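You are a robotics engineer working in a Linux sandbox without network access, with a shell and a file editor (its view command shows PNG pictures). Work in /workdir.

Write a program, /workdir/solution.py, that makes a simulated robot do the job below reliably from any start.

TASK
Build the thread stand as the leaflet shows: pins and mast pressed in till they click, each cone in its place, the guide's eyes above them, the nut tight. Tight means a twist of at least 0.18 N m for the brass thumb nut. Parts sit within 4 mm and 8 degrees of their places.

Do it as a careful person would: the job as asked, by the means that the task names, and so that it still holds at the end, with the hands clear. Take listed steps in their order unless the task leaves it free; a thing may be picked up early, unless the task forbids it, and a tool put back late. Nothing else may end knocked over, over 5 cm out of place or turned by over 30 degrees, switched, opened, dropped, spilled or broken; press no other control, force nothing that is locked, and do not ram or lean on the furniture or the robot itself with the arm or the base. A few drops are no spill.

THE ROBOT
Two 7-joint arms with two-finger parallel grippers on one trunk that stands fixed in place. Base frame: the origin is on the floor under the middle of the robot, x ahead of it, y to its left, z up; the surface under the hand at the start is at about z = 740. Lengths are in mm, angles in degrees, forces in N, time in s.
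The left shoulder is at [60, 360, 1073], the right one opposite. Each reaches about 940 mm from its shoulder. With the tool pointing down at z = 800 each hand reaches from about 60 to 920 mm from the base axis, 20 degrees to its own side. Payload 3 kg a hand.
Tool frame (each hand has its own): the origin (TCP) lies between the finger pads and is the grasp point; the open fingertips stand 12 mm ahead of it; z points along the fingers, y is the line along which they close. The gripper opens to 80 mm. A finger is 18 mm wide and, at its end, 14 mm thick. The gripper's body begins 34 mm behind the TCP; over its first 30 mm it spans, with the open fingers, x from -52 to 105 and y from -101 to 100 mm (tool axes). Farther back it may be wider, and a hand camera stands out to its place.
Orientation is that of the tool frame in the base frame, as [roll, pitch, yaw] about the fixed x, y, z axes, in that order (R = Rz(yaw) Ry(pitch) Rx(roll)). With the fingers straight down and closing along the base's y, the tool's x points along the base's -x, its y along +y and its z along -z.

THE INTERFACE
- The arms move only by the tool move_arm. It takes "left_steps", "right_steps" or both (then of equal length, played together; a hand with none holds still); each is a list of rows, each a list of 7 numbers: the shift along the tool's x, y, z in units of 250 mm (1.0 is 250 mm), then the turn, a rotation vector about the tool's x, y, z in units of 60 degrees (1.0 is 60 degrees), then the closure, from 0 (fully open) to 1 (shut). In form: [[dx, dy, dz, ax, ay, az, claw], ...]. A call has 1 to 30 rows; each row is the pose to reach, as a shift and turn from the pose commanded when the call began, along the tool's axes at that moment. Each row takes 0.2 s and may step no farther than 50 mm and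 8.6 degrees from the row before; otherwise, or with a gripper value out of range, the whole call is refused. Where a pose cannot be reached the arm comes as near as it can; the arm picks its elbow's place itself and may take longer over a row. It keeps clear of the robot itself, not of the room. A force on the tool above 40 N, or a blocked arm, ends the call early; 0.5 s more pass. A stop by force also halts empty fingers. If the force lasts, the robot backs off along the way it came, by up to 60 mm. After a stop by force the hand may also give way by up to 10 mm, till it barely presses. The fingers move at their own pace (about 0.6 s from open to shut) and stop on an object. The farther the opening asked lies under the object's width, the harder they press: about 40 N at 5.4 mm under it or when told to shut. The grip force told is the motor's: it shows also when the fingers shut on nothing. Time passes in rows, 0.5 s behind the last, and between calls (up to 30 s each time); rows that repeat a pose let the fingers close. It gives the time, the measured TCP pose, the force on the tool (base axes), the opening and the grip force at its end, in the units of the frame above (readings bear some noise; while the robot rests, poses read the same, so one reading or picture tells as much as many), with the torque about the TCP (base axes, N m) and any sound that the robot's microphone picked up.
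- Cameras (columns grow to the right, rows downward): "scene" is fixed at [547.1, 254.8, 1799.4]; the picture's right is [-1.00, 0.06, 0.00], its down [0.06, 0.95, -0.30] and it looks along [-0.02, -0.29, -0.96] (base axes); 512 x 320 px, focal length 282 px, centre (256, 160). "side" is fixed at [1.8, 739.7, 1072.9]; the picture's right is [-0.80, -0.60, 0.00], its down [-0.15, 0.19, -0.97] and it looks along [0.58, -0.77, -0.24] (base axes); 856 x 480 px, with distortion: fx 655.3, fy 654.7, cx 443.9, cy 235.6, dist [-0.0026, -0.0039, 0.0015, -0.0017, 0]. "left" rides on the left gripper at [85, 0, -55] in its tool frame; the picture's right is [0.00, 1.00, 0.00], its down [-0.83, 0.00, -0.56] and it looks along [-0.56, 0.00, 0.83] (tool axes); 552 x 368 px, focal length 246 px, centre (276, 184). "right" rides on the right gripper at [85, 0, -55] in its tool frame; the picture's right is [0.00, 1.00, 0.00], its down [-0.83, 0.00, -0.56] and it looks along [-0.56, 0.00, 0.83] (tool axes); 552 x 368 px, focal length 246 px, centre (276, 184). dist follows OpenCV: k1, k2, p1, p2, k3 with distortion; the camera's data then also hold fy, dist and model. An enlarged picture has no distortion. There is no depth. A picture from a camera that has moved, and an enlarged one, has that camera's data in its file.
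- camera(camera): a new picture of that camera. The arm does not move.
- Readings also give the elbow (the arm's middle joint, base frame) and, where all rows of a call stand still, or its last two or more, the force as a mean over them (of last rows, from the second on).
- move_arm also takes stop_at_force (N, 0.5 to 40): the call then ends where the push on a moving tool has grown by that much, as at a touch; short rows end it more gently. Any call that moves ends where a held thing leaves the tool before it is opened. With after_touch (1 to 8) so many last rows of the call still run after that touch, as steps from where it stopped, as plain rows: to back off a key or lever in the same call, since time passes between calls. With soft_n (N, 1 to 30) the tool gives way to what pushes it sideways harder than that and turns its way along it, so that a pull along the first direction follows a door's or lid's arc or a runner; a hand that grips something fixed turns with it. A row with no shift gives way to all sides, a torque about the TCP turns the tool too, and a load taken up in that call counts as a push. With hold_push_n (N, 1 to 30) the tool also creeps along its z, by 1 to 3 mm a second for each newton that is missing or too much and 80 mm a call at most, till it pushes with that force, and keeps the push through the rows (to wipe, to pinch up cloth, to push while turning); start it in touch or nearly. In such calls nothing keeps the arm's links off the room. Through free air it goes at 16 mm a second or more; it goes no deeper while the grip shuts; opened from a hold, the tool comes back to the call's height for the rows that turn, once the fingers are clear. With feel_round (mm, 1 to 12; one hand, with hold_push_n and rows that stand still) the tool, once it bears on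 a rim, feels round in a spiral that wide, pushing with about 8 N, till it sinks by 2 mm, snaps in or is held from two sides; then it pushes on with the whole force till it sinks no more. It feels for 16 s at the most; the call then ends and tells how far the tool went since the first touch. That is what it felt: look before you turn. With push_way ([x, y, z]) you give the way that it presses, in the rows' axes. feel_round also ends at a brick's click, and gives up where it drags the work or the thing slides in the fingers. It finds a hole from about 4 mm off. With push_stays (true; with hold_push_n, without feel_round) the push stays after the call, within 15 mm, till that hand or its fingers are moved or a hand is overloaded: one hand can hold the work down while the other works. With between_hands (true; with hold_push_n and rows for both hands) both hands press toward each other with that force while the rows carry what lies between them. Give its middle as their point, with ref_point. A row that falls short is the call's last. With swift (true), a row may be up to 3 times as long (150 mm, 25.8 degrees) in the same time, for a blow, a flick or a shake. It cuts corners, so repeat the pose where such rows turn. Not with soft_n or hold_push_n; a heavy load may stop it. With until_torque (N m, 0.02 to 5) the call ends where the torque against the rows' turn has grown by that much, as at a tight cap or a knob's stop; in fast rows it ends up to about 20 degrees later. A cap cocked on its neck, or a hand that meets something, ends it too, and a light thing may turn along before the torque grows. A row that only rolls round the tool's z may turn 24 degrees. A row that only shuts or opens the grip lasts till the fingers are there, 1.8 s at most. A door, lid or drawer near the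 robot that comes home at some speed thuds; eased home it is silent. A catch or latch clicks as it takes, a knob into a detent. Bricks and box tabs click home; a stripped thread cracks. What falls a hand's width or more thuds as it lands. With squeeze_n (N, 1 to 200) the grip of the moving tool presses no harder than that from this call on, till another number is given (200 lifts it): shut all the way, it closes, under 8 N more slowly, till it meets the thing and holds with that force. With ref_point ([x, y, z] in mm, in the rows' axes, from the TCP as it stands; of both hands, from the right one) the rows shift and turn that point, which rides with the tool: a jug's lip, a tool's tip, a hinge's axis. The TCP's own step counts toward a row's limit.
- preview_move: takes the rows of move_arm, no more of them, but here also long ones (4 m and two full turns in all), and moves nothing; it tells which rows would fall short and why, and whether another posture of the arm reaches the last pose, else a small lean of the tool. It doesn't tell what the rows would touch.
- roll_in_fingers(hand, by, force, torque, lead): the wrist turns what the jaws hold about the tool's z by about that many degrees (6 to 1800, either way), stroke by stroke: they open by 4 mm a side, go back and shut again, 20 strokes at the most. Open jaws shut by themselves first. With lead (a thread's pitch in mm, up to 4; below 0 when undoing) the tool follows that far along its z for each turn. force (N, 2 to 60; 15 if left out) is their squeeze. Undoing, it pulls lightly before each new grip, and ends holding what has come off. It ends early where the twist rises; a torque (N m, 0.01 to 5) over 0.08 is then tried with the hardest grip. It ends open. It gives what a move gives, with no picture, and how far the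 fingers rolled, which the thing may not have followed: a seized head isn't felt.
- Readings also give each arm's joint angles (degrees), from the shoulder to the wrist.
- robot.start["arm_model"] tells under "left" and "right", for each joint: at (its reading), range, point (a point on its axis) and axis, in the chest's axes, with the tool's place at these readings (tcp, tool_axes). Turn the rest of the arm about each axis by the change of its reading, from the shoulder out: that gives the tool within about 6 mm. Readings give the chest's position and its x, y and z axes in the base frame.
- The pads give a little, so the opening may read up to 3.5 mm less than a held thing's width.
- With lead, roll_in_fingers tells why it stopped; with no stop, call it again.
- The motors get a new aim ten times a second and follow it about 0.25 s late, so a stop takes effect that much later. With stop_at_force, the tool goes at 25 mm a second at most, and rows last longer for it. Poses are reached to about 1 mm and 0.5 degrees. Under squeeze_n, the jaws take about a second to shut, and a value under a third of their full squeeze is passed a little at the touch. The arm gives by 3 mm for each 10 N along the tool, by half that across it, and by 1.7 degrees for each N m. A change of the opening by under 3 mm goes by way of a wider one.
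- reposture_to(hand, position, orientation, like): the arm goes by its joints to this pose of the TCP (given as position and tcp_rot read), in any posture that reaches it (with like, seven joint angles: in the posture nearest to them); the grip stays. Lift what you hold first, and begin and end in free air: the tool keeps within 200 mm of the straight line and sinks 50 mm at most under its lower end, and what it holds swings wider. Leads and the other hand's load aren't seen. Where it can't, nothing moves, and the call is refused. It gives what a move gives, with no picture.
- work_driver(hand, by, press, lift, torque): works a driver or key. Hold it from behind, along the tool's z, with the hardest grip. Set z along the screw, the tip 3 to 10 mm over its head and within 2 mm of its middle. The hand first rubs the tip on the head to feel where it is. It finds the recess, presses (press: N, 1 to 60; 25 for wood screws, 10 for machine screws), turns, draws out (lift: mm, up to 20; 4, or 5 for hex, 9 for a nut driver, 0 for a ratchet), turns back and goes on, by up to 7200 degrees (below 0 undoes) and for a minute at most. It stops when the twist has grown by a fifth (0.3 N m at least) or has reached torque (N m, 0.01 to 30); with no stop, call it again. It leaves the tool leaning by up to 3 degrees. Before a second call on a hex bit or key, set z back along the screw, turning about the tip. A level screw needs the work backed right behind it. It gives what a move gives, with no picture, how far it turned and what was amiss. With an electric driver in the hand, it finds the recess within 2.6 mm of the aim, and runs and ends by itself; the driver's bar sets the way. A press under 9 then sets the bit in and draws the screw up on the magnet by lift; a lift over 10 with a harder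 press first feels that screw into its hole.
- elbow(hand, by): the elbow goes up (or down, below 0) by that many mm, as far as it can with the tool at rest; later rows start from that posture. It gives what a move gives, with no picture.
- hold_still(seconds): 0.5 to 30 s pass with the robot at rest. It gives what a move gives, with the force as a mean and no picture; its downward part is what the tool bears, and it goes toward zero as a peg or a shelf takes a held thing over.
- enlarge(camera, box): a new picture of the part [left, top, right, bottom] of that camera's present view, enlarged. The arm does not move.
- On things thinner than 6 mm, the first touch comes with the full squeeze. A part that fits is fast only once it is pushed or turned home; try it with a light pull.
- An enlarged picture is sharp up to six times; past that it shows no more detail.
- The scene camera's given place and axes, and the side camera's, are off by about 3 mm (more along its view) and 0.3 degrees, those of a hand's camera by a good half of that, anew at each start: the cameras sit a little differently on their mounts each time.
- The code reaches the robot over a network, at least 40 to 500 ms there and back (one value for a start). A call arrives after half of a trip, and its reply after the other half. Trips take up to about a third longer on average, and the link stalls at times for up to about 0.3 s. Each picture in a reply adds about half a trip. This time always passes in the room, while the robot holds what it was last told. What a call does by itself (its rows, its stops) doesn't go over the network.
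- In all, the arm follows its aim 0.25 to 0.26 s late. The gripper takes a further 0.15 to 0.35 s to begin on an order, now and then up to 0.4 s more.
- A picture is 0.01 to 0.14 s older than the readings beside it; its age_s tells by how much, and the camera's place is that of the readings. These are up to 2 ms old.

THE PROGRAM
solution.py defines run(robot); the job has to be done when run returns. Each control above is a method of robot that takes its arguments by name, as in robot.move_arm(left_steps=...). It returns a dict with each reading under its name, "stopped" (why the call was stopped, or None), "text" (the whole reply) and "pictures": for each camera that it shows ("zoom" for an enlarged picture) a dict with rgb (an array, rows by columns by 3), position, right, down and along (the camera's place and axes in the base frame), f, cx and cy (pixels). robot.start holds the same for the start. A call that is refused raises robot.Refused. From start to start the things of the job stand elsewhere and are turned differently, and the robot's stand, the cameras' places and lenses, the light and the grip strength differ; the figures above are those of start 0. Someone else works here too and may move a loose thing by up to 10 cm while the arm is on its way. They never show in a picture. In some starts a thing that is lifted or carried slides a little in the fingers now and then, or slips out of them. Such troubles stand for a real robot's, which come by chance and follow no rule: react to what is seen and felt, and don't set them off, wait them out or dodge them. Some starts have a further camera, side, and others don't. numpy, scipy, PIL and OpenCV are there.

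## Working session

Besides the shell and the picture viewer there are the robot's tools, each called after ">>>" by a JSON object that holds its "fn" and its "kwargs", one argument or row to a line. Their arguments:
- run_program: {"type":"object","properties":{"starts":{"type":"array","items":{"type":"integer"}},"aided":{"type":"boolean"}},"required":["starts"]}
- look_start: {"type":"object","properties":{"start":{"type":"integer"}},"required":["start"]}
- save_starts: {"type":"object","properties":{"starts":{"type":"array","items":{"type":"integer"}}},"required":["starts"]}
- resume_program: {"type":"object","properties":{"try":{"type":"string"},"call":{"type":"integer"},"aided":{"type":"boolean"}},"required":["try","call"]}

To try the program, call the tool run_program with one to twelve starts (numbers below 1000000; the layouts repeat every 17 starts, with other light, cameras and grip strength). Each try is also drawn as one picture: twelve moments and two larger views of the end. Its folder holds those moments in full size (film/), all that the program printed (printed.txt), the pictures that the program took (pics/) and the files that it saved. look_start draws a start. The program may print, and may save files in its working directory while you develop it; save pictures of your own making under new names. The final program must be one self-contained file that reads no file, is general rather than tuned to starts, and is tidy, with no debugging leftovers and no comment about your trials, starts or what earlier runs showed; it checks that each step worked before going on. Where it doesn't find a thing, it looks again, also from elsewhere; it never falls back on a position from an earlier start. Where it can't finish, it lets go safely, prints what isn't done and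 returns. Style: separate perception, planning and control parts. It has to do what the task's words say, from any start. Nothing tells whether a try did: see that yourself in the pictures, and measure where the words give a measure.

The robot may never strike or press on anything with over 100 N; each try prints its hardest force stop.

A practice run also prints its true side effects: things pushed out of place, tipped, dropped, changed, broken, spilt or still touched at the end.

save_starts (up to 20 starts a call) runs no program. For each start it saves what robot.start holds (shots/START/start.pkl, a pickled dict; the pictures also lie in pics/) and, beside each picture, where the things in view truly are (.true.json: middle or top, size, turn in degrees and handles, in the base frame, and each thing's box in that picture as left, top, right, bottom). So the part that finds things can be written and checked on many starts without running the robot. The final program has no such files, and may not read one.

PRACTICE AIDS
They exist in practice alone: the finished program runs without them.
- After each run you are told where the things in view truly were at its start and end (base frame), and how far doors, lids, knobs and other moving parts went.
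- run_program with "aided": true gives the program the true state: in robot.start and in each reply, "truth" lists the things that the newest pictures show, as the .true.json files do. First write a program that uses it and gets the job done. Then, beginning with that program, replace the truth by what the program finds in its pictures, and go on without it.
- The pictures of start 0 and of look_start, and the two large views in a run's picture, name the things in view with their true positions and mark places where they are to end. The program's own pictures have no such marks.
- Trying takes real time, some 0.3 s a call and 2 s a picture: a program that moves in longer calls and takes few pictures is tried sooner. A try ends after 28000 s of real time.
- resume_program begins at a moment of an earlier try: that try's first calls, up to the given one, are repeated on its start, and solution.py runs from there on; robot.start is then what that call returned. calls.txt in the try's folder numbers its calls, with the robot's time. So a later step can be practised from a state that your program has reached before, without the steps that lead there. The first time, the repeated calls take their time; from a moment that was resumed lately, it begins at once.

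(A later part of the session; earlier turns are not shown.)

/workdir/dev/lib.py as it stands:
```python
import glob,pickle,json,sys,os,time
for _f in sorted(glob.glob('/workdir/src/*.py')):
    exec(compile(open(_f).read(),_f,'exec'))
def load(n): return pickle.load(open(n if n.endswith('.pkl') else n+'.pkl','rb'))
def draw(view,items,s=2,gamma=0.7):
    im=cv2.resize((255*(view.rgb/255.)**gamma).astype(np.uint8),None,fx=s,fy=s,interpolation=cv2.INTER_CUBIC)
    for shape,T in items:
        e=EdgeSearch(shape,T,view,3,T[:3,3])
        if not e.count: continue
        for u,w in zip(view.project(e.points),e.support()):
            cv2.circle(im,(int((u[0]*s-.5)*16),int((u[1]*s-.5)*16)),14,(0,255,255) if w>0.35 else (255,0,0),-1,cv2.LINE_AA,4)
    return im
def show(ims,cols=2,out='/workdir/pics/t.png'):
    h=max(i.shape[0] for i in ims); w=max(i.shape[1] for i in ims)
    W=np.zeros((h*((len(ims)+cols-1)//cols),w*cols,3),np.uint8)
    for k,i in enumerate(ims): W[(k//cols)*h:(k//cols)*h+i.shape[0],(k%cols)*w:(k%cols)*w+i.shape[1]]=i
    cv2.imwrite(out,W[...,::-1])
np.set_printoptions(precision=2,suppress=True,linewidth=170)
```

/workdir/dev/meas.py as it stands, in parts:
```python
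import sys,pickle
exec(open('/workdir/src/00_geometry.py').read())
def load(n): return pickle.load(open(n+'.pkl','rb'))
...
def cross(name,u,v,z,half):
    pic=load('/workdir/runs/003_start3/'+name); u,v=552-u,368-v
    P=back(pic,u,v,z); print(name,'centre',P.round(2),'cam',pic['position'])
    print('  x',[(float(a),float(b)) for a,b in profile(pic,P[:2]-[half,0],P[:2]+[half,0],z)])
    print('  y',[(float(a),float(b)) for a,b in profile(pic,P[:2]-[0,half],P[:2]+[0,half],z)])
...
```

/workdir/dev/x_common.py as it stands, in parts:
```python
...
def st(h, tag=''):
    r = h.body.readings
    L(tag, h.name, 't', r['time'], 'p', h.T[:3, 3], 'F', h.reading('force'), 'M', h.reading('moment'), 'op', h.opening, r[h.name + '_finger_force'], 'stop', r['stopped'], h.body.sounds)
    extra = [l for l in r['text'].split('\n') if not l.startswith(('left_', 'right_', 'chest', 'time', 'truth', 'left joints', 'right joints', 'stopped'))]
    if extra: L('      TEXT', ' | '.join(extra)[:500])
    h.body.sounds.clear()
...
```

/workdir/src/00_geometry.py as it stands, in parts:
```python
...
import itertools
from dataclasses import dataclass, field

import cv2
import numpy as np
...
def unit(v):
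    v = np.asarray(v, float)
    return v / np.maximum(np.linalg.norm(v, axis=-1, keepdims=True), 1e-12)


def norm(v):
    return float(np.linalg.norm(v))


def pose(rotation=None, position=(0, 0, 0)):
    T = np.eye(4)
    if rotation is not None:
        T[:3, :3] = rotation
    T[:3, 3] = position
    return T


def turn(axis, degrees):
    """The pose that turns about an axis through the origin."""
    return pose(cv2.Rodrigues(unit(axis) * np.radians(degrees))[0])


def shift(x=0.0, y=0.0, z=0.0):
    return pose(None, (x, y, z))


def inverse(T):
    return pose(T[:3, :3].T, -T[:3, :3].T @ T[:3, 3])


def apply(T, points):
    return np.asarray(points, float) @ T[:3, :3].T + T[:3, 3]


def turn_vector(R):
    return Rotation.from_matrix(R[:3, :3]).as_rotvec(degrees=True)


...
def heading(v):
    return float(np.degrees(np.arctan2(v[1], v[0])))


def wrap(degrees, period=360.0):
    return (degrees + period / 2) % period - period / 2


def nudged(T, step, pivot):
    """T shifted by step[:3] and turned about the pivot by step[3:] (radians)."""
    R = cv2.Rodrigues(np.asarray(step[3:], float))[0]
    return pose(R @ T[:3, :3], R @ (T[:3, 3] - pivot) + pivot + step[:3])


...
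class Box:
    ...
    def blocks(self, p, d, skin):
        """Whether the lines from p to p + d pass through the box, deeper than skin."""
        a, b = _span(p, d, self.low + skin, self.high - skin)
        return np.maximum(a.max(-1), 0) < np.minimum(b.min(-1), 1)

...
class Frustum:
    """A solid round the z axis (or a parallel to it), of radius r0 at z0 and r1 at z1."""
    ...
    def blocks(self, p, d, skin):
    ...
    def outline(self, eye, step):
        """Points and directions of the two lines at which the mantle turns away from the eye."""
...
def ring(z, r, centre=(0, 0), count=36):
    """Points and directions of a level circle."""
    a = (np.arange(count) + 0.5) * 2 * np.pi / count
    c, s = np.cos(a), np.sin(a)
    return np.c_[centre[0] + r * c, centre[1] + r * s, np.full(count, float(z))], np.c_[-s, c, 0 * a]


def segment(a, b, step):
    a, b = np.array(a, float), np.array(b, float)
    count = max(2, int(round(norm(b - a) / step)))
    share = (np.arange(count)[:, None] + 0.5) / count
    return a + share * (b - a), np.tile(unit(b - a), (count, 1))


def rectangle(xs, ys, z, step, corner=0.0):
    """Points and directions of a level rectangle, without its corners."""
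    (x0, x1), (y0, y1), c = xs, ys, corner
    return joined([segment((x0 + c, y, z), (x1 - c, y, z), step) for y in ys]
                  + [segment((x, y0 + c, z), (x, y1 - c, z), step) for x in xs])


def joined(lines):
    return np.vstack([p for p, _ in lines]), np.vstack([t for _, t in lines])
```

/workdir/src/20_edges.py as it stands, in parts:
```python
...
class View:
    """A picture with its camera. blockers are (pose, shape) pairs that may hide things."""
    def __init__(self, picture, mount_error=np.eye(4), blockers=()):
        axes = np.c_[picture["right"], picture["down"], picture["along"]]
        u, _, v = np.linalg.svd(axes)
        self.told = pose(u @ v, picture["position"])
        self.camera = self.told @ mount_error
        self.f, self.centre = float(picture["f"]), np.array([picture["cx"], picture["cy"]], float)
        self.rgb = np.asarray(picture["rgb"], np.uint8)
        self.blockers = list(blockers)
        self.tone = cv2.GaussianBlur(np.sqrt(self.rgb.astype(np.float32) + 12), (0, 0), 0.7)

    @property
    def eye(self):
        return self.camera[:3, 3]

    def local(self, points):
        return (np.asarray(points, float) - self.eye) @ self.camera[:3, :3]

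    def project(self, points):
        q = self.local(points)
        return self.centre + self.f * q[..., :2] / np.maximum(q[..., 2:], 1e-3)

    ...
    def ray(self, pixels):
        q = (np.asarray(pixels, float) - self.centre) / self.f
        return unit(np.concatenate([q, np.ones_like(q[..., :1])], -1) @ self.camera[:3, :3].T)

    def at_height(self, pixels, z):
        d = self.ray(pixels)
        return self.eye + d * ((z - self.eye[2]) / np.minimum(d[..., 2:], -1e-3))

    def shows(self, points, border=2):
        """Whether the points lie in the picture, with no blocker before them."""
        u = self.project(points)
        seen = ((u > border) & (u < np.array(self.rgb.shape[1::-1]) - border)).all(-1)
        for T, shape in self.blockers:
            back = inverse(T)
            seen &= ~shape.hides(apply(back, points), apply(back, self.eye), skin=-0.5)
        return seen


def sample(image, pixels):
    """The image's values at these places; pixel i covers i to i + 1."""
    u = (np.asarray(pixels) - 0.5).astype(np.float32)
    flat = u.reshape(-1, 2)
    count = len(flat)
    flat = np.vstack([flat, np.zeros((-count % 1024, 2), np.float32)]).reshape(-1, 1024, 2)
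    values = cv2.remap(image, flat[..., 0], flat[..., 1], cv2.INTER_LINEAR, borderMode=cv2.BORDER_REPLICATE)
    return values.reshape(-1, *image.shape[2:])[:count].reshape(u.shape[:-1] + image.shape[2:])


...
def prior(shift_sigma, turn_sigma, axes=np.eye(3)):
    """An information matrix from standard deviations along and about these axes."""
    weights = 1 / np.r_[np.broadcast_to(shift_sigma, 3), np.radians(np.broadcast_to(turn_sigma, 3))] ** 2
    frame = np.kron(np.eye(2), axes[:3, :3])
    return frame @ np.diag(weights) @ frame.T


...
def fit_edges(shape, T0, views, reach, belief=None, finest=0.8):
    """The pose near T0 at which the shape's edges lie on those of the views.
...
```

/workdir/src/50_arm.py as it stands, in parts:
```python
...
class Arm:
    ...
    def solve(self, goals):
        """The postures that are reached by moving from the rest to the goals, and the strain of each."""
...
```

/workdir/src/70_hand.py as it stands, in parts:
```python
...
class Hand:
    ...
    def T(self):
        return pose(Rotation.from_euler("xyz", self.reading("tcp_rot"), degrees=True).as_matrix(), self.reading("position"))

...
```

```bash
cd /workdir; python3 - <<'E'
import re
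p='src/00_geometry.py'; s=open(p).read()
s=s.replace("from dataclasses import dataclass, field\n","from dataclasses import dataclass\nfrom functools import cached_property\n")
s=s.replace('''def inverse(T):''','''def raised(T, height):
    return shift(0, 0, height) @ T


def inverse(T):''')
open(p,'w').write(s)
E
cat > src/10_shape.py <<'E'


class Shape:
    """A rigid thing: solids for hiding and for clearance, and the edges that pictures show."""

    def __init__(self, solids, lines=(), mantles=(), step=3.0):
        self.solids, self.mantles, self.step = list(solids), list(mantles), step
        self.lines = joined(lines) if len(lines) else (np.zeros((0, 3)), np.zeros((0, 3)))
        rough = self.surface(8.0)
        self.middle = (rough.min(0) + rough.max(0)) / 2
        self.radius = float(np.linalg.norm(rough - self.middle, axis=1).max())
        self.hulls = [s.surface(max(self.radius / 4, 8.0)) for s in self.solids]

    @cached_property
    def points(self):
        return self.surface(max(5.0, self.radius / 25))

    def surface(self, step):
        points = np.vstack([s.surface(step) for s in self.solids])
        return points[self.distance(points) > -0.5]

    def distance(self, points):
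        return np.min([s.distance(points) for s in self.solids], 0)

    def hides(self, points, eye, skin=0.3):
        return np.any([s.blocks(points, eye - points, skin) for s in self.solids], 0)

    def edges(self, eye):
        """Points and directions of the edges that are seen from the eye."""
        points, ways = joined([self.lines] + [m.outline(eye, self.step) for m in self.mantles])
        seen = ~self.hides(points, eye)
        return points[seen], ways[seen]
E
cat > src/15_parts.py <<'E'


# ======================================================================================
# The parts. Each has its origin in the middle of its underside and z up, as when built in.
# ======================================================================================


def turned(profile, rings, step=3.0):
    """A round shape from (z, radius) corners; rings are the (z, radius) of its circular edges."""
    solids = [Frustum(z0, z1, r0, r1) for (z0, r0), (z1, r1) in zip(profile, profile[1:]) if z1 > z0]
    lines = [ring(z, r, count=max(12, int(2 * np.pi * r / step))) for z, r in rings]
    return Shape(solids, lines, [s for s in solids if s.z1 - s.z0 > 1.5 * step], step)


def box_edges(box, step):
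    (x0, y0, z0), (x1, y1, z1) = box.low, box.high
    return [rectangle((x0, x1), (y0, y1), z, step) for z in (z0, z1)] + [
        segment((x, y, z0), (x, y, z1), step) for x in (x0, x1) for y in (y0, y1)]


def square(half, z, step, y=0.0):
    return rectangle((-half, half), (y - half, y + half), z, step)


MAT_SIZE, MAT_THICKNESS, MAT_GRID = np.array([370.0, 720.0]), 9.0, 10.0
MAT = Shape([Box((-185, 185), (-360, 360), (-MAT_THICKNESS, 0))], [rectangle((-185, 185), (-360, 360), 0, 12)])

BOSSES, BOSS_TOP = [(-80, -22), (0, -22), (80, -22)], 30.0     # left to right, with the mast behind
SOCKET, SOCKET_TOP = (0, 42), 44.0
BASE = Shape(
    [Box((-125, 125), (-48.5, 48.5), (0, 18)), Box((-111, 111), (-62.5, 62.5), (0, 18)), Box((-13, 13), (29, 55), (18, 42.5))]
    + [Frustum(0, 18, 14, centre=(x, y)) for x in (-111, 111) for y in (-48.5, 48.5)]
    + [Frustum(18, 29, 12, centre=c) for c in BOSSES],
    [rectangle((-125, 125), (-62.5, 62.5), z, 8, corner=14) for z in (0, 17.5)]
    + [ring(z, r, c, n) for c in BOSSES for z, r, n in ((30, 11.8, 24), (30, 5.1, 16), (29, 4.1, 12))]
    + [square(half, z, 3, 42) for half, z in ((12.8, 44), (7.7, 44), (6.2, 42.5))])

PIN = turned([(0, 4), (92, 4), (100, 2.2)], [(0, 4), (100, 2.2)], 2.5)
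DISC = turned([(0, 28), (8, 28)], [(0, 28), (8, 27.8), (8, 4.8), (0, 4.8)], 4.0)
INSERT = turned([(0, 15), (35, 13), (38, 10.5)], [(0, 15), (38, 10.5), (38, 4.6), (0, 4.6)])
CONE = turned([(0, 22), (9, 22), (9, 28), (89, 20.3), (91, 17), (91, 10), (102, 10)],
              [(0, 22), (10, 28), (89.5, 20.2), (102, 9.8), (102, 6.7)], 4.0)
NUT = turned([(0, 8), (4, 8), (4, 14), (14, 14)], [(0, 8), (0, 3.1), (4, 14), (14, 13.8), (14, 3.1)], 2.5)

_MAST_BAR, _MAST_TENON, _MAST_STUD = Box((-6, 6), (-6, 6), (0, 260)), Box((-4, 4), (-4, 4), (260, 270)), Frustum(270, 282, 3)
MAST = Shape([_MAST_BAR, _MAST_TENON, _MAST_STUD],
             [square(6, z, 2) for z in (0, 260)] + [segment((x, y, 0), (x, y, 260), 6) for x in (-6, 6) for y in (-6, 6)]
             + box_edges(_MAST_TENON, 2) + [ring(282, 2.8, count=12)], [_MAST_STUD], 2.0)

EYES = [(x, -64) for x in (-80, 0, 80)]
GUIDE = Shape(
    [Box((-11, 11), (-11, 11), (0, 10)), Box((-7, 7), (-56, -11), (0, 10)), Box((-95, 95), (-72, -56), (0, 10))],
    [line for z in (0, 10) for line in (
        rectangle((-95, 95), (-72, -56), z, 6), square(11, z, 3), square(4.6, z, 2),
        segment((-7, -56, z), (-7, -11, z), 5), segment((7, -56, z), (7, -11, z), 5),
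        *(ring(z, r, c, 12) for c in EYES for r in (5.8, 3.5)))])

_BLOCK = Box((-22, 22), (-65, 65), (0, 30))
BLOCK = Shape([_BLOCK], box_edges(_BLOCK, 5))
BLOCK_HOLES = [(0, y, 5) for y in (-40, 0, 40)]

# The leaflet stands on its lower edge, along x, and leans back toward y.
LEAFLET_LEAN = turn(X, -30)
LEAFLET = Shape(
    [Box((-210, 210), (0, 4), (0, 305))],
    [segment((-210, 0, z), (210, 0, z), 10) for z in (0, 7, 140)]
    + [segment((x, 0, 7), (x, 0, 270), 10) for x in (-210, -201, -121, -40, 42, 122, 200, 210)]
    + [segment((123, 0, z), (196, 0, z), 4) for z in (46, 82)] + [segment((x, 0, 46), (x, 0, 82), 4) for x in (123, 196)])

CAMERA = pose(np.array([[0, 1, 0], [-0.8267, 0, -0.5626], [-0.5626, 0, 0.8267]]).T, (85, 0, -55))
FINGERTIP = 12.5
PALM = [Box((-18, 18), (-101, 101), (-46, -34)), Box((-28, 28), (-101, 101), (-105, -46)), Box((-52, -28), (-24, 24), (-81, -45)),
        Box((81, 105), (-14, 14), (-80, -52)), Box((28, 84), (-14, 14), (-96, -70)), Frustum(-200, -105, 48)]


def fingers(opening):
    half = opening / 2
    return [Box((-x, x), sorted((side * (half + y0), side * (half + y1))), zs)
            for side in (-1, 1) for x, y0, y1, zs in ((9, 0, 15, (-5, FINGERTIP)), (10.5, 7, 26, (-34, -5)))]


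@lru_cache(maxsize=None)
def gripper(opening):
    """The shape of a hand in its tool frame."""
    return Shape(PALM + fingers(opening))
E
sed -i 's/from functools import cached_property/from functools import cached_property, lru_cache/' src/00_geometry.py
python3 - <<'E'
p='/workdir/src/20_edges.py'; s=open(p).read()
a=s.index('        self.tone = cv2.Gauss'); b=s.index('    @property\n    def eye')
s=s[:a]+'''
    @cached_property
    def tints(self):
        """Masks of the pixels of each colour."""
        r, g, b = np.moveaxis(cv2.GaussianBlur(self.rgb.astype(np.float32), (0, 0), 1.0) + 2, -1, 0)
        r, b = r / g, b / g
        green = (r < 0.82) & (b < 0.97) & (b > 0.55)
        level = np.median(g[green]) if green.mean() > 0.03 else 0.62 * np.median(g)
        grey = (r > 0.84) & (r < 1.12) & (b > 0.78) & (b < 1.15)
        return {"green": green, "red": (r > 1.9) & (b < 0.55 * r), "blue": (b > 1.3) & (r < 0.9),
                "yellow": (b < 0.52) & (r > 0.9) & (r < 1.7), "wood": (r > 1.1) & (r < 1.6) & (b > 0.45) & (b < 0.82),
                "dark": grey & (g < 1.15 * level), "pale": grey & (g > 0.8 * level), "any": np.ones_like(green),
                "bright": ((r > 1.4) | (b < 0.55)) & (g > 15)}

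    @cached_property
    def tone(self):
        """The picture as edges are looked for in it: evened in contrast, and without the mat's grid."""
        tone = np.sqrt(self.rgb.astype(np.float32) + 12)
        mat = cv2.erode(cv2.morphologyEx(self.tints["green"].astype(np.float32), cv2.MORPH_CLOSE, np.ones((3, 3))), np.ones((3, 3)))
        plain = cv2.GaussianBlur(tone * mat[..., None], (0, 0), 4) / (cv2.GaussianBlur(mat, (0, 0), 4)[..., None] + 1e-6)
        inside = np.clip(cv2.distanceTransform(mat.astype(np.uint8), cv2.DIST_L2, 3) / 3, 0, 1)[..., None]
        return cv2.GaussianBlur(tone + inside * (plain - tone), (0, 0), 0.7)

'''+s[b:]
s=s.replace('''        self.blockers = list(blockers)


''','''        self.blockers = list(blockers)

''')
open(p,'w').write(s)
E
cat > src/30_mat.py <<'E'


# ======================================================================================
# Perception: the mat, whose grid also tells how the hand cameras sit on their mounts
# ======================================================================================

TABLE_HEIGHT = 740.0


def find_mat(views):
    """The pose of the mat's top that covers most of what is green in the views, or None."""
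    step = 5.0
    grid = np.stack(np.meshgrid(np.arange(0, 1200, step), np.arange(-900, 900, step), TABLE_HEIGHT + MAT_THICKNESS, indexing="ij"), -1)[:, :, 0]
    green = np.any([v.shows(grid) & v.has("green", grid) for v in views], 0)
    cover = cv2.blur(green.astype(np.float32), tuple((MAT_SIZE[::-1] / step).astype(int)))
    if cover.max() < 0.25:
        return None
    return shift(*grid[cover > cover.max() - 0.002].mean(0))


def grid_marks(view, mat):
    """Where the view shows the lines of the mat's grid: pixels, and the mat's axis across each."""
    i, j = (a.ravel() for a in np.meshgrid(np.arange(-17, 17), np.arange(-34, 34)))
    points = np.vstack([np.c_[i, j + 0.5, 0 * i], np.c_[i + 0.5, j, 0 * i]]) * MAT_GRID
    across, along = np.repeat([X, Y], len(i), 0), np.repeat([Y, X], len(i), 0)
    seen = view.shows(apply(mat, points), 15)
    points, across, along = points[seen], across[seen], along[seen]
    if len(points) < 50:
        return np.zeros((0, 2)), np.zeros((0, 3))
    offsets = np.arange(-7, 7.01, 0.25)
    patch = points[:, None, None] + offsets[:, None, None] * across[:, None, None] + np.arange(-2, 2.1)[:, None] * along[:, None, None]
    patch = apply(mat, patch)
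    profile = sample(view.rgb.astype(np.float32).sum(-1), view.project(patch)).mean(-1)
    ridge = -ndimage.gaussian_filter1d(profile / profile.mean(1, keepdims=True), 2.0, axis=1, order=2, mode="nearest")
    top = np.where(np.abs(offsets) <= 5, ridge, -1).argmax(1)
    a, b, c = (ridge[np.arange(len(top)), top + k] for k in (-1, 0, 1))
    off = offsets[top] + 0.25 * np.clip((a - c) / (2 * np.minimum(a - 2 * b + c, -1e-9)), -0.5, 0.5)
    good = view.has("green", patch).all((1, 2)) & (b > 0.002) & (b >= np.maximum(a, c))
    return view.project(apply(mat, points + off[:, None] * across))[good], across[good]


def calibrate(pictures, mat):
    """A camera's mount error and the mat's pose, from pictures of the grid in order of growing turn."""
    mount, marks = np.eye(4), []
    stiffness = np.diag(np.r_[np.diag(prior(2.0, 0.25)), np.diag(prior([20, 20, 3], [0.2, 0.2, 3]))])
    for picture in pictures:
        view = View(picture, mount)
        marks.append((view, *grid_marks(view, mat)))
        for spread in (None, 1.5, 0.7, 0.3, 0.3):
            rows, misses, weights = zip(*(_grid_misses(*mark, mount, mat, spread) for mark in marks))
            J, miss, weight = np.vstack(rows), np.concatenate(misses), np.concatenate(weights)
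            off = np.r_[mount[:3, 3], np.radians(turn_vector(mount)), np.zeros(6)]
            step = -np.linalg.solve((J.T * weight) @ J + stiffness, J.T @ (weight * miss) + stiffness @ off)
            mount, mat = mount @ nudged(np.eye(4), step[:6], np.zeros(3)), nudged(mat, step[6:], mat[:3, 3])
    return mount, mat


def _grid_misses(view, pixels, across, mount, mat, spread):
    """How far the marks lie off the grid, how that changes with the mount and the mat, and their weights.

    With no spread, all marks of the view are taken to lie about equally far off.
    """
    view.camera = view.told @ mount
    normal, ways, rays = mat[:3, 2], across @ mat[:3, :3].T, view.ray(pixels)
    points = view.eye + rays * ((mat[:3, 3] - view.eye) @ normal / (rays @ normal))[:, None]
    miss = wrap(((points - mat[:3, 3]) * ways).sum(1), MAT_GRID)
    common = np.angle(np.exp(2j * np.pi * miss / MAT_GRID) @ across) * MAT_GRID / (2 * np.pi) @ across.T
    if spread is None:
        miss = common + wrap(miss - common, MAT_GRID)
    weight = 0.3 / (1 + (miss / spread if spread else miss - common) ** 2) ** 2
    w = ways - normal * ((ways * rays).sum(1) / (rays @ normal))[:, None]
    R = view.camera[:3, :3]
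    return np.c_[w @ R, np.cross(points - view.eye, w) @ R, -w, -np.cross(points - mat[:3, 3], w)], miss, weight
E
python3 - <<'E'
p='/workdir/src/20_edges.py'; s=open(p).read()
s=s.replace('''def sample(image, pixels):''','''    def read(self, image, points):
        """The image's values at the pixels that show the points."""
        u = np.clip(self.project(points), 0, np.array(image.shape[1::-1]) - 1).astype(int)
        return image[u[..., 1], u[..., 0]]

    def has(self, tint, points):
        return self.read(self.tints[tint], points)


def sample(image, pixels):''').replace('''        return seen


    def read''','''        return seen

    def read''')
s=s.replace('''        u = self.project(points)
        seen = ((u > border)''','''        u = self.project(points)
        seen = ((u > border)''')
open(p,'w').write(s)
E
cat > dev/t_cal.py <<'E'
exec(open('/workdir/dev/lib.py').read())
out={}
for s in range(17):
    t0=time.time()
    d=load(f'/workdir/data/survey{s}'); st=load(f'/workdir/shots/{s}/start')
    m0=find_mat([View(st['pictures'][k]) for k in ('scene','left','right')])
    V=[View(v['pic']) for v in d['views']]
    f=fit_edges(MAT,m0,V,25,prior([30,30,1],[.1,.1,4]),finest=2.5)
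    res={}
    for h in ('left','right'):
        P=[v['pic'] for v in d['views'] if v['hand']==h]; P=[P[i] for i in (3,2,1,0,4,5)]
        mount,mat=calibrate(P,f.T); res[h]=mount; res[h+'mat']=mat
        r=[np.median(np.abs(_grid_misses(v,*grid_marks(v,mat),mount,mat,.3)[1])) for v in (View(p,mount) for p in P)]
        print(s,h[0],m0[:2,3].round(),f.T[:3,3].round(1),round(heading(f.T[:3,0]),2),round(f.score,2),'|',mat[:3,3].round(1),turn_vector(mat),'|',mount[:3,3].round(1),turn_vector(mount),np.array(r))
    out[s]=res
print(time.time()-t0)
pickle.dump(out,open('/workdir/data/cal.pkl','wb'))
E
python3 dev/t_cal.py 2>&1 | grep -v Warn | grep -v ret
```

```text
0 l [515. -42.] [514.2 -47.6 747.5] 0.1 0.53 | [517.4 -49.7 748.8] [-0.04  0.03  0.05] | [-1.7 -0.4 -0.9] [ 0.08 -0.2   0.01] [0.25 0.19 0.11 0.26 0.14 0.07]
0 r [515. -42.] [514.2 -47.6 747.5] 0.1 0.53 | [508.5 -49.6 749.4] [ 0.01 -0.05  0.  ] | [-0.8 -0.5 -1. ] [0.13 0.05 0.06] [0.2  0.15 0.15 0.23 0.13 0.09]
1 l [515.  50.] [514.1  48.3 748.2] -0.23 0.53 | [508.5  49.6 748.9] [-0.04  0.01 -0.05] | [ 1.6 -0.6 -1.6] [0.17 0.02 0.04] [0.23 0.14 0.17 0.25 0.15 0.08]
1 r [515.  50.] [514.1  48.3 748.2] -0.23 0.53 | [517.5  48.8 749.7] [ 0.01 -0.    0.01] | [ 0.9  0.5 -0.6] [ 0.01  0.01 -0.04] [0.23 0.19 0.21 0.24 0.14 0.09]
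2 l [470.   5.] [464.8  -0.8 748. ] 0.06 0.52 | [458.9   0.  748.8] [-0.    0.    0.03] | [-0.1  0.1  1.1] [ 0.19  0.24 -0.13] [0.22 0.17 0.15 0.22 0.14 0.13]
2 r [470.   5.] [464.8  -0.8 748. ] 0.06 0.52 | [469.5  -0.8 749.3] [-0.06 -0.07 -0.02] | [-0.7  1.6 -2.6] [0.07 0.17 0.12] [0.22 0.21 0.18 0.22 0.16 0.11]
3 l [515. 100.] [513.5 100.4 748.2] -0.09 0.62 | [518.   99.4 748.8] [ 0.   -0.01 -0.  ] | [-0.3  0.2 -0.8] [ 0.08 -0.12  0.19] [0.23 0.16 0.17 0.23 0.17 0.09]
3 r [515. 100.] [513.5 100.4 748.2] -0.09 0.62 | [518.  100.3 749.3] [ 0.03 -0.08  0.02] | [-1.3  0.3 -1.5] [-0.02 -0.03 -0.05] [0.23 0.16 0.16 0.23 0.12 0.08]
4 l [465. 102.] [462.2  99.2 749. ] 0.1 0.65 | [467.1 100.2 749. ] [0.01 0.04 0.02] | [0.6 0.9 0.2] [0.12 0.03 0.21] [0.22 0.14 0.15 0.24 0.12 0.09]
4 r [465. 102.] [462.2  99.2 749. ] 0.1 0.65 | [467.9  99.6 750.6] [0.05 0.04 0.05] | [-0.7  0.1  0.2] [-0.12  0.    0.07] [0.2  0.16 0.15 0.24 0.13 0.1 ]
5 l [515.   8.] [513.8   1.5 753.3] 0.27 0.4 | [517.7   1.  748.2] [0.11 0.   0.02] | [-0.9  1.6  2.9] [-0.08 -0.23 -0.24] [0.22 0.15 0.19 0.22 0.14 0.11]
5 r [515.   8.] [513.8   1.5 753.3] 0.27 0.4 | [508.6   0.9 749.9] [ 0.07 -0.09  0.01] | [1.9 0.  0.4] [ 0.13  0.11 -0.02] [0.23 0.15 0.19 0.24 0.17 0.11]
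6 l [515. 105.] [512.6  99.2 752.7] -0.05 0.44 | [508.   99.6 749.1] [0.02 0.01 0.08] | [-0.2  0.4  1.1] [ 0.05 -0.09  0.01] [0.2  0.16 0.15 0.2  0.12 0.07]
6 r [515. 105.] [512.6  99.2 752.7] -0.05 0.44 | [517.5 100.4 749.7] [ 0.02 -0.05  0.08] | [-0.9  2.   3.5] [-0.17 -0.16  0.29] [0.21 0.15 0.16 0.23 0.14 0.07]
7 l [517. -47.] [514.2 -51.  749.9] 0.04 0.62 | [507.8 -50.6 748.7] [-0.02 -0.04  0.02] | [-0.1 -1.2  1.3] [ 0.15 -0.05  0.07] [0.23 0.16 0.12 0.23 0.14 0.08]
7 r [517. -47.] [514.2 -51.  749.9] 0.04 0.62 | [518.4 -49.9 750. ] [-0.06 -0.03  0.03] | [ 1.3 -0.8  1.6] [-0.01  0.02  0.13] [0.21 0.2  0.14 0.23 0.16 0.08]
8 l [462.  58.] [462.7  60.3 751.7] -2.1 0.46 | [467.7  60.2 748.7] [ 0.02 -0.09 -2.02] | [-0.3  0.3  1.1] [-0.16  0.03 -0.09] [0.21 0.16 0.14 0.22 0.15 0.08]
8 r [462.  58.] [462.7  60.3 751.7] -2.1 0.46 | [457.8  59.6 749.6] [ 0.   -0.07 -1.97] | [-0.4  0.6  4.3] [ 0.13 -0.21 -0.31] [0.21 0.17 0.2  0.24 0.14 0.15]
9 l [568.   0.] [563.9   0.3 747.2] 0.08 0.58 | [567.8  -0.4 748.7] [ 0.02 -0.06  0.02] | [-2.4 -0.2 -3.8] [-0.   -0.04  0.13] [0.24 0.16 0.16 0.23 0.14 0.07]
9 r [568.   0.] [563.9   0.3 747.2] 0.08 0.58 | [557.7   0.4 749.2] [-0.02 -0.04  0.02] | [ 2.2 -0.9  0.7] [ 0.09 -0.06  0.24] [0.22 0.17 0.13 0.25 0.12 0.07]
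10 l [620. 102.] [613.2  99.8 748.5] -0.16 0.67 | [608.6 100.2 748.8] [ 0.05 -0.07 -0.  ] | [ 0.5  0.  -1.4] [ 0.    0.04 -0.06] [0.21 0.14 0.16 0.24 0.12 0.09]
10 r [620. 102.] [613.2  99.8 748.5] -0.16 0.67 | [607.9  99.8 749.9] [ 0.07 -0.05 -0.01] | [-1.4 -0.8 -0.9] [-0.12  0.05 -0.11] [0.22 0.15 0.16 0.24 0.14 0.08]
11 l [472. 102.] [463.4  99.6 750.8] -0.04 0.62 | [468.5 100.2 748.8] [-0.06  0.    0.05] | [0.7 0.3 1.9] [-0.02 -0.1  -0.02] [0.23 0.15 0.2  0.22 0.14 0.08]
11 r [472. 102.] [463.4  99.6 750.8] -0.04 0.62 | [468.1  99.2 749.8] [-0.01 -0.07  0.07] | [-1.6  0.2  0.1] [-0.03 -0.08 -0.07] [0.2  0.18 0.14 0.21 0.14 0.08]
12 l [468. 110.] [460.9 107.  748. ] 0.62 0.56 | [454.2 107.4 748.9] [-0.05 -0.03  0.85] | [-0.9 -0.8 -2.4] [ 0.15 -0.02 -0.05] [0.24 0.15 0.25 0.23 0.14 0.11]
12 r [468. 110.] [460.9 107.  748. ] 0.62 0.56 | [463.7 106.9 749.8] [-0.02  0.05  0.87] | [-0.2 -1.2 -0.6] [-0.03  0.13  0.02] [0.23 0.17 0.17 0.27 0.14 0.1 ]
13 l [512.  70.] [512.7  65.8 749.7] -1.02 0.59 | [506.2  65.8 748.9] [-0.    0.02 -1.09] | [-1.3 -0.3 -0.2] [0.17 0.04 0.08] [0.22 0.16 0.17 0.22 0.14 0.09]
13 r [512.  70.] [512.7  65.8 749.7] -1.02 0.59 | [517.3  66.3 750.4] [ 0.02 -0.01 -1.07] | [0.3 0.5 3.3] [0.19 0.14 0.2 ] [0.19 0.16 0.2  0.19 0.12 0.09]
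14 l [565. 102.] [562.7  99.3 750.3] -0.14 0.66 | [558.2  98.8 748.7] [-0.07 -0.04  0.01] | [-1.7  1.1  1. ] [ 0.2   0.01 -0.03] [0.21 0.15 0.19 0.28 0.2  0.1 ]
14 r [565. 102.] [562.7  99.3 750.3] -0.14 0.66 | [567.2  99.4 749.3] [-0.06 -0.01  0.04] | [-1.3  1.2 -1. ] [-0.03  0.09 -0.05] [0.24 0.16 0.19 0.24 0.13 0.07]
15 l [470.   8.] [473.   10.  748.9] -1.49 0.42 | [467.    9.5 748.8] [ 0.09  0.03 -1.26] | [-1.3 -1.3 -4.7] [-0.03  0.12  0.14] [0.23 0.15 0.17 0.23 0.12 0.1 ]
15 r [470.   8.] [473.   10.  748.9] -1.49 0.42 | [477.1   9.8 750.1] [ 0.02 -0.08 -1.25] | [0.4 0.6 2.6] [ 0.01 -0.12 -0.01] [0.22 0.27 0.16 0.23 0.12 0.11]
16 l [515. 102.] [513.4  99.2 749.1] 0.16 0.55 | [518.3 100.2 749. ] [-0.02 -0.03  0.05] | [-1.8  1.  -0.9] [ 0.   -0.04  0.37] [0.23 0.16 0.17 0.23 0.23 0.09]
16 r [515. 102.] [513.4  99.2 749.1] 0.16 0.55 | [517.9  99.3 749.6] [-0.03 -0.06  0.06] | [ 0.1 -0.8 -0.5] [-0.14  0.17  0.26] [0.25 0.18 0.17 0.25 0.16 0.11]
3.2579119205474854
```

```bash
cd /workdir; cat > dev/t_cal2.py <<'E'
exec(open('/workdir/dev/lib.py').read())
C=load('/workdir/data/cal')
R={0:[],1:[]}
for s in (3,4,7,10,11,16):
    d=load(f'/workdir/data/survey{s}')
    for v in d['views']:
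        h=v['hand']; mount,mat=C[s][h],C[s][h+'mat']; w=View(v['pic'],mount)
        u,a=grid_marks(w,mat)
        if len(u)==0: continue
        miss=_grid_misses(w,u,a,mount,mat,.3)[1]
        c={3:(515,100),4:(465,100),7:(515,-50),10:(615,100),11:(465,100),16:(515,100)}[s]
        P=w.at_height(u,mat[2,3])[:,:2]-c
        for k in (0,1): m=a[:,k]>0; R[k].append(np.c_[P[m],miss[m]])
for k in (0,1):
    r=np.vstack(R[k]); ph=3 if k==0 else 0
    idx=np.round((r[:,k]-ph)/10).astype(int)
    print([ (int(i*10+ph),round(float(np.median(r[idx==i,2])),2),round(float(np.median(np.abs(r[idx==i,2]-np.median(r[idx==i,2])))),2)) for i in np.unique(idx) if (idx==i).sum()>30])
E
python3 dev/t_cal2.py
```

```text
[(-177, -0.19, 0.13), (-167, -0.0, 0.16), (-157, -0.01, 0.12), (-147, 0.01, 0.15), (-137, -0.01, 0.14), (-127, -0.16, 0.16), (-117, 0.34, 0.16), (-107, 0.0, 0.16), (-97, 0.02, 0.13), (-87, 0.0, 0.16), (-77, -0.17, 0.14), (-67, 0.03, 0.16), (-57, 0.01, 0.16), (-47, 0.03, 0.15), (-37, 0.04, 0.13), (-27, -0.15, 0.12), (-17, 0.02, 0.13), (-7, 0.02, 0.14), (3, 0.03, 0.12), (13, 0.02, 0.16), (23, -0.19, 0.12), (33, 0.01, 0.14), (43, 0.02, 0.13), (53, 0.02, 0.14), (63, -0.0, 0.1), (73, -0.18, 0.1), (83, 0.35, 0.13), (93, 0.35, 0.11), (103, -0.01, 0.12), (113, 0.34, 0.1), (123, -0.19, 0.11), (133, -0.0, 0.09), (143, -0.01, 0.1), (153, 0.01, 0.08), (163, 0.01, 0.09)]
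[(-340, 0.25, 0.11), (-330, 0.14, 0.12), (-320, -0.02, 0.09), (-310, -0.08, 0.09), (-300, -0.18, 0.09), (-290, 0.23, 0.11), (-280, 0.03, 0.1), (-270, -0.1, 0.12), (-260, 0.04, 0.1), (-250, -0.12, 0.07), (-240, 0.16, 0.13), (-230, -0.02, 0.11), (-220, -0.09, 0.1), (-210, 0.17, 0.1), (-200, -0.09, 0.07), (-190, 0.03, 0.09), (-180, -0.13, 0.1), (-170, 0.02, 0.08), (-160, 0.22, 0.09), (-150, -0.07, 0.08), (-140, -0.03, 0.09), (-130, -0.11, 0.1), (-120, 0.15, 0.11), (-110, 0.17, 0.09), (-100, -0.1, 0.09), (-90, -0.15, 0.1), (-80, 0.02, 0.1), (-70, 0.22, 0.13), (-60, 0.08, 0.13), (-50, -0.11, 0.12), (-40, -0.11, 0.12), (-30, 0.12, 0.1), (-20, 0.18, 0.13), (-10, -0.03, 0.14), (0, -0.18, 0.12), (10, -0.02, 0.11), (20, 0.21, 0.17), (30, 0.12, 0.14), (40, -0.04, 0.13), (50, -0.15, 0.12), (60, 0.17, 0.11), (70, 0.21, 0.11), (80, 0.02, 0.14), (90, -0.12, 0.12), (100, -0.18, 0.1), (110, 0.22, 0.1), (120, 0.17, 0.09), (130, -0.04, 0.09), (140, -0.07, 0.08), (150, -0.16, 0.07), (160, 0.22, 0.07), (170, 0.06, 0.08), (180, -0.12, 0.09), (190, 0.01, 0.07), (200, -0.14, 0.07), (210, 0.12, 0.11), (220, -0.05, 0.13), (230, -0.08, 0.1), (240, 0.16, 0.11), (250, -0.11, 0.11), (260, 0.05, 0.17), (270, -0.13, 0.15), (280, -0.0, 0.12), (290, 0.26, 0.17), (300, -0.12, 0.15), (310, -0.07, 0.13), (320, -0.09, 0.12), (330, 0.13, 0.13)]
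```

```bash
cd /workdir; cat >> dev/lib.py <<'E'
CAL=load('/workdir/data/cal') if os.path.exists('/workdir/data/cal.pkl') else {}
def cview(p,hand,s):
    v=View(p,CAL[s][hand]); v.camera=raised(v.camera,749-CAL[s][hand+'mat'][2,3]); return v
def close(name,s=7):
    p=load(glob.glob(f'/workdir/runs/01[0-4]_start7/{name}.pkl')[0]); v=cview(p,p['hand'],s); v.p=p; return v
def truth_of(v,name): return [(o['centre'],o['yaw'],o['tilt']) for o in v.p['state'].get('truth',[]) if name in o['name']]
E
cat > dev/t_prof.py <<'E'
exec(open('/workdir/dev/lib.py').read())
ims=[]
for n in ['ins1_obs','cone1_obs','nut_obs','disc1_obs','mast_obs','guide_obs']:
    v=close(n); print(n,v.eye.round(),v.camera[:3,2],v.f); ims.append(cv2.resize((255*(v.rgb/255.)**.7).astype(np.uint8),None,fx=1.2,fy=1.2)[::-1,::-1])
show(ims,3)
E
python3 dev/t_prof.py
```

```text
ins1_obs [396. 216. 948.] [ 0.4  -0.69 -0.6 ] 1176.7
cone1_obs [396. 216. 948.] [ 0.4  -0.69 -0.6 ] 716.4
nut_obs [ 513.  232. 1158.] [ 0.29 -0.81 -0.51] 1475.6
disc1_obs [ 397. -315.  950.] [ 0.4   0.69 -0.6 ] 884.8
mast_obs [614. 229. 986.] [ 0.   -0.71 -0.71] 1475.6
guide_obs [ 513.  232. 1158.] [ 0.29 -0.81 -0.51] 1475.6
```

View /workdir/pics/t.png

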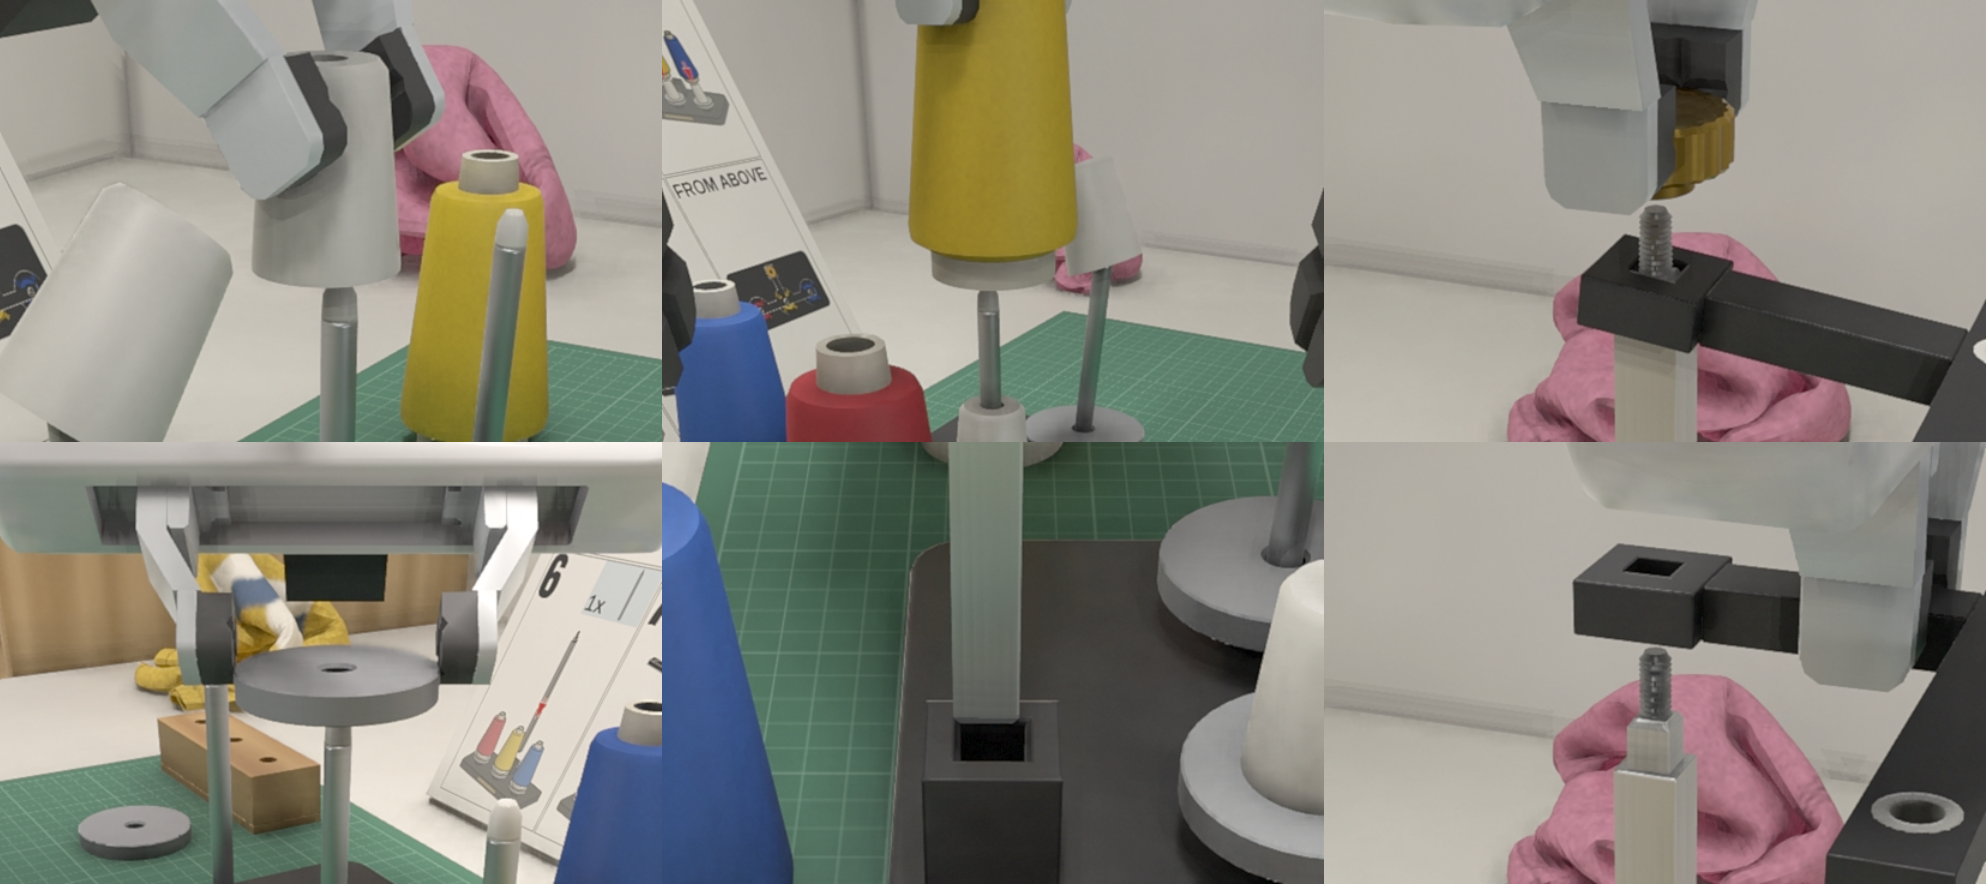

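```bash
cd /workdir; cat > dev/t_prof.py <<'E'
exec(open('/workdir/dev/lib.py').read())
ims=[]
def rect(v,P,half,zs,s):
    d=unit((np.array(P)-v.eye)*[1,1,0]); r=np.cross(d,Z)
    z,x=np.meshgrid(np.arange(zs[1],zs[0],-1/s),np.arange(-half,half,1/s),indexing='ij')
    im=sample(v.rgb,v.project(np.array(P)+x[...,None]*r+z[...,None]*Z)); im=(255*(im/255.)**.7).astype(np.uint8).copy()
    for k in range(-100,130,5):
        c=(255,0,0) if k%10==0 else (0,0,255)
        for j in range(-40,41,5): cv2.circle(im,(int((j+half)*s),int((zs[1]-k)*s)),1,c,-1)
    return im
def fitted(names,shape,T0,reach,pr):
    V=[close(n) for n in names]
    for v in V:
        v.blockers=[(raised(w.p['T'],749-CAL[7][w.p['hand']+'mat'][2,3]),gripper(round(w.p['state'][w.p['hand']+'_opening']))) for w in V[:1]]
    f=fit_edges(shape,T0,V,reach,pr,1.2); print(names,f.T[:3,3],f.T[:3,2],round(f.score,2),round(f.seen,2)); return V,f
for names,shape,key,h,half,zs,s in ((['ins1_own','ins1_obs'],INSERT,'insert',19,22,(-22,45),9),(['cone1_own','cone1_obs'],CONE,'yellow',51,35,(-15,70),7),(['nut_own','nut_obs'],NUT,'nut',7,22,(-25,25),12)):
    v=close(names[1]); t=truth_of(v,key); c=min(t,key=lambda o:norm(np.array(o[0])-close(names[0]).p['T'][:3,3])); print(c)
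    V,f=fitted(names,shape,shift(*c[0])@shift(0,0,-h),3,prior(3,2))
    ims.append(rect(V[1],f.T[:3,3],half,zs,s)); ims.append(draw(V[1],[(shape,f.T)],1)[::-1,::-1])
v=close('cone1_obs'); print(truth_of(v,'blue')); ims.append(rect(v,np.array(truth_of(v,'red')[0][0])-[0,0,51],35,(50,115),7))
v=close('ins1_obs'); ims.append(rect(v,np.array(truth_of(v,'yellow')[0][0])-[0,0,51],35,(-5,115),5))
show(ims,4)
E
python3 dev/t_prof.py
```

```text
([553.0, -50.0, 889.0], -134.0, 0)
['ins1_own', 'ins1_obs'] [552.1  -48.74 870.72] [0.02 0.01 1.  ] 0.58 0.38
([552.0, -50.0, 922.0], 74.0, 1)
['cone1_own', 'cone1_obs'] [554.4  -55.66 873.18] [-0.    0.03  1.  ] 0.54 0.31
([615.0, -50.0, 1060.0], -48.0, 0)
['nut_own', 'nut_obs'] [ 616.18  -50.51 1052.73] [ 0.01 -0.01  1.  ] 0.48 0.16
[([682.0, -44.0, 800.0], -95.0, 0)]
```

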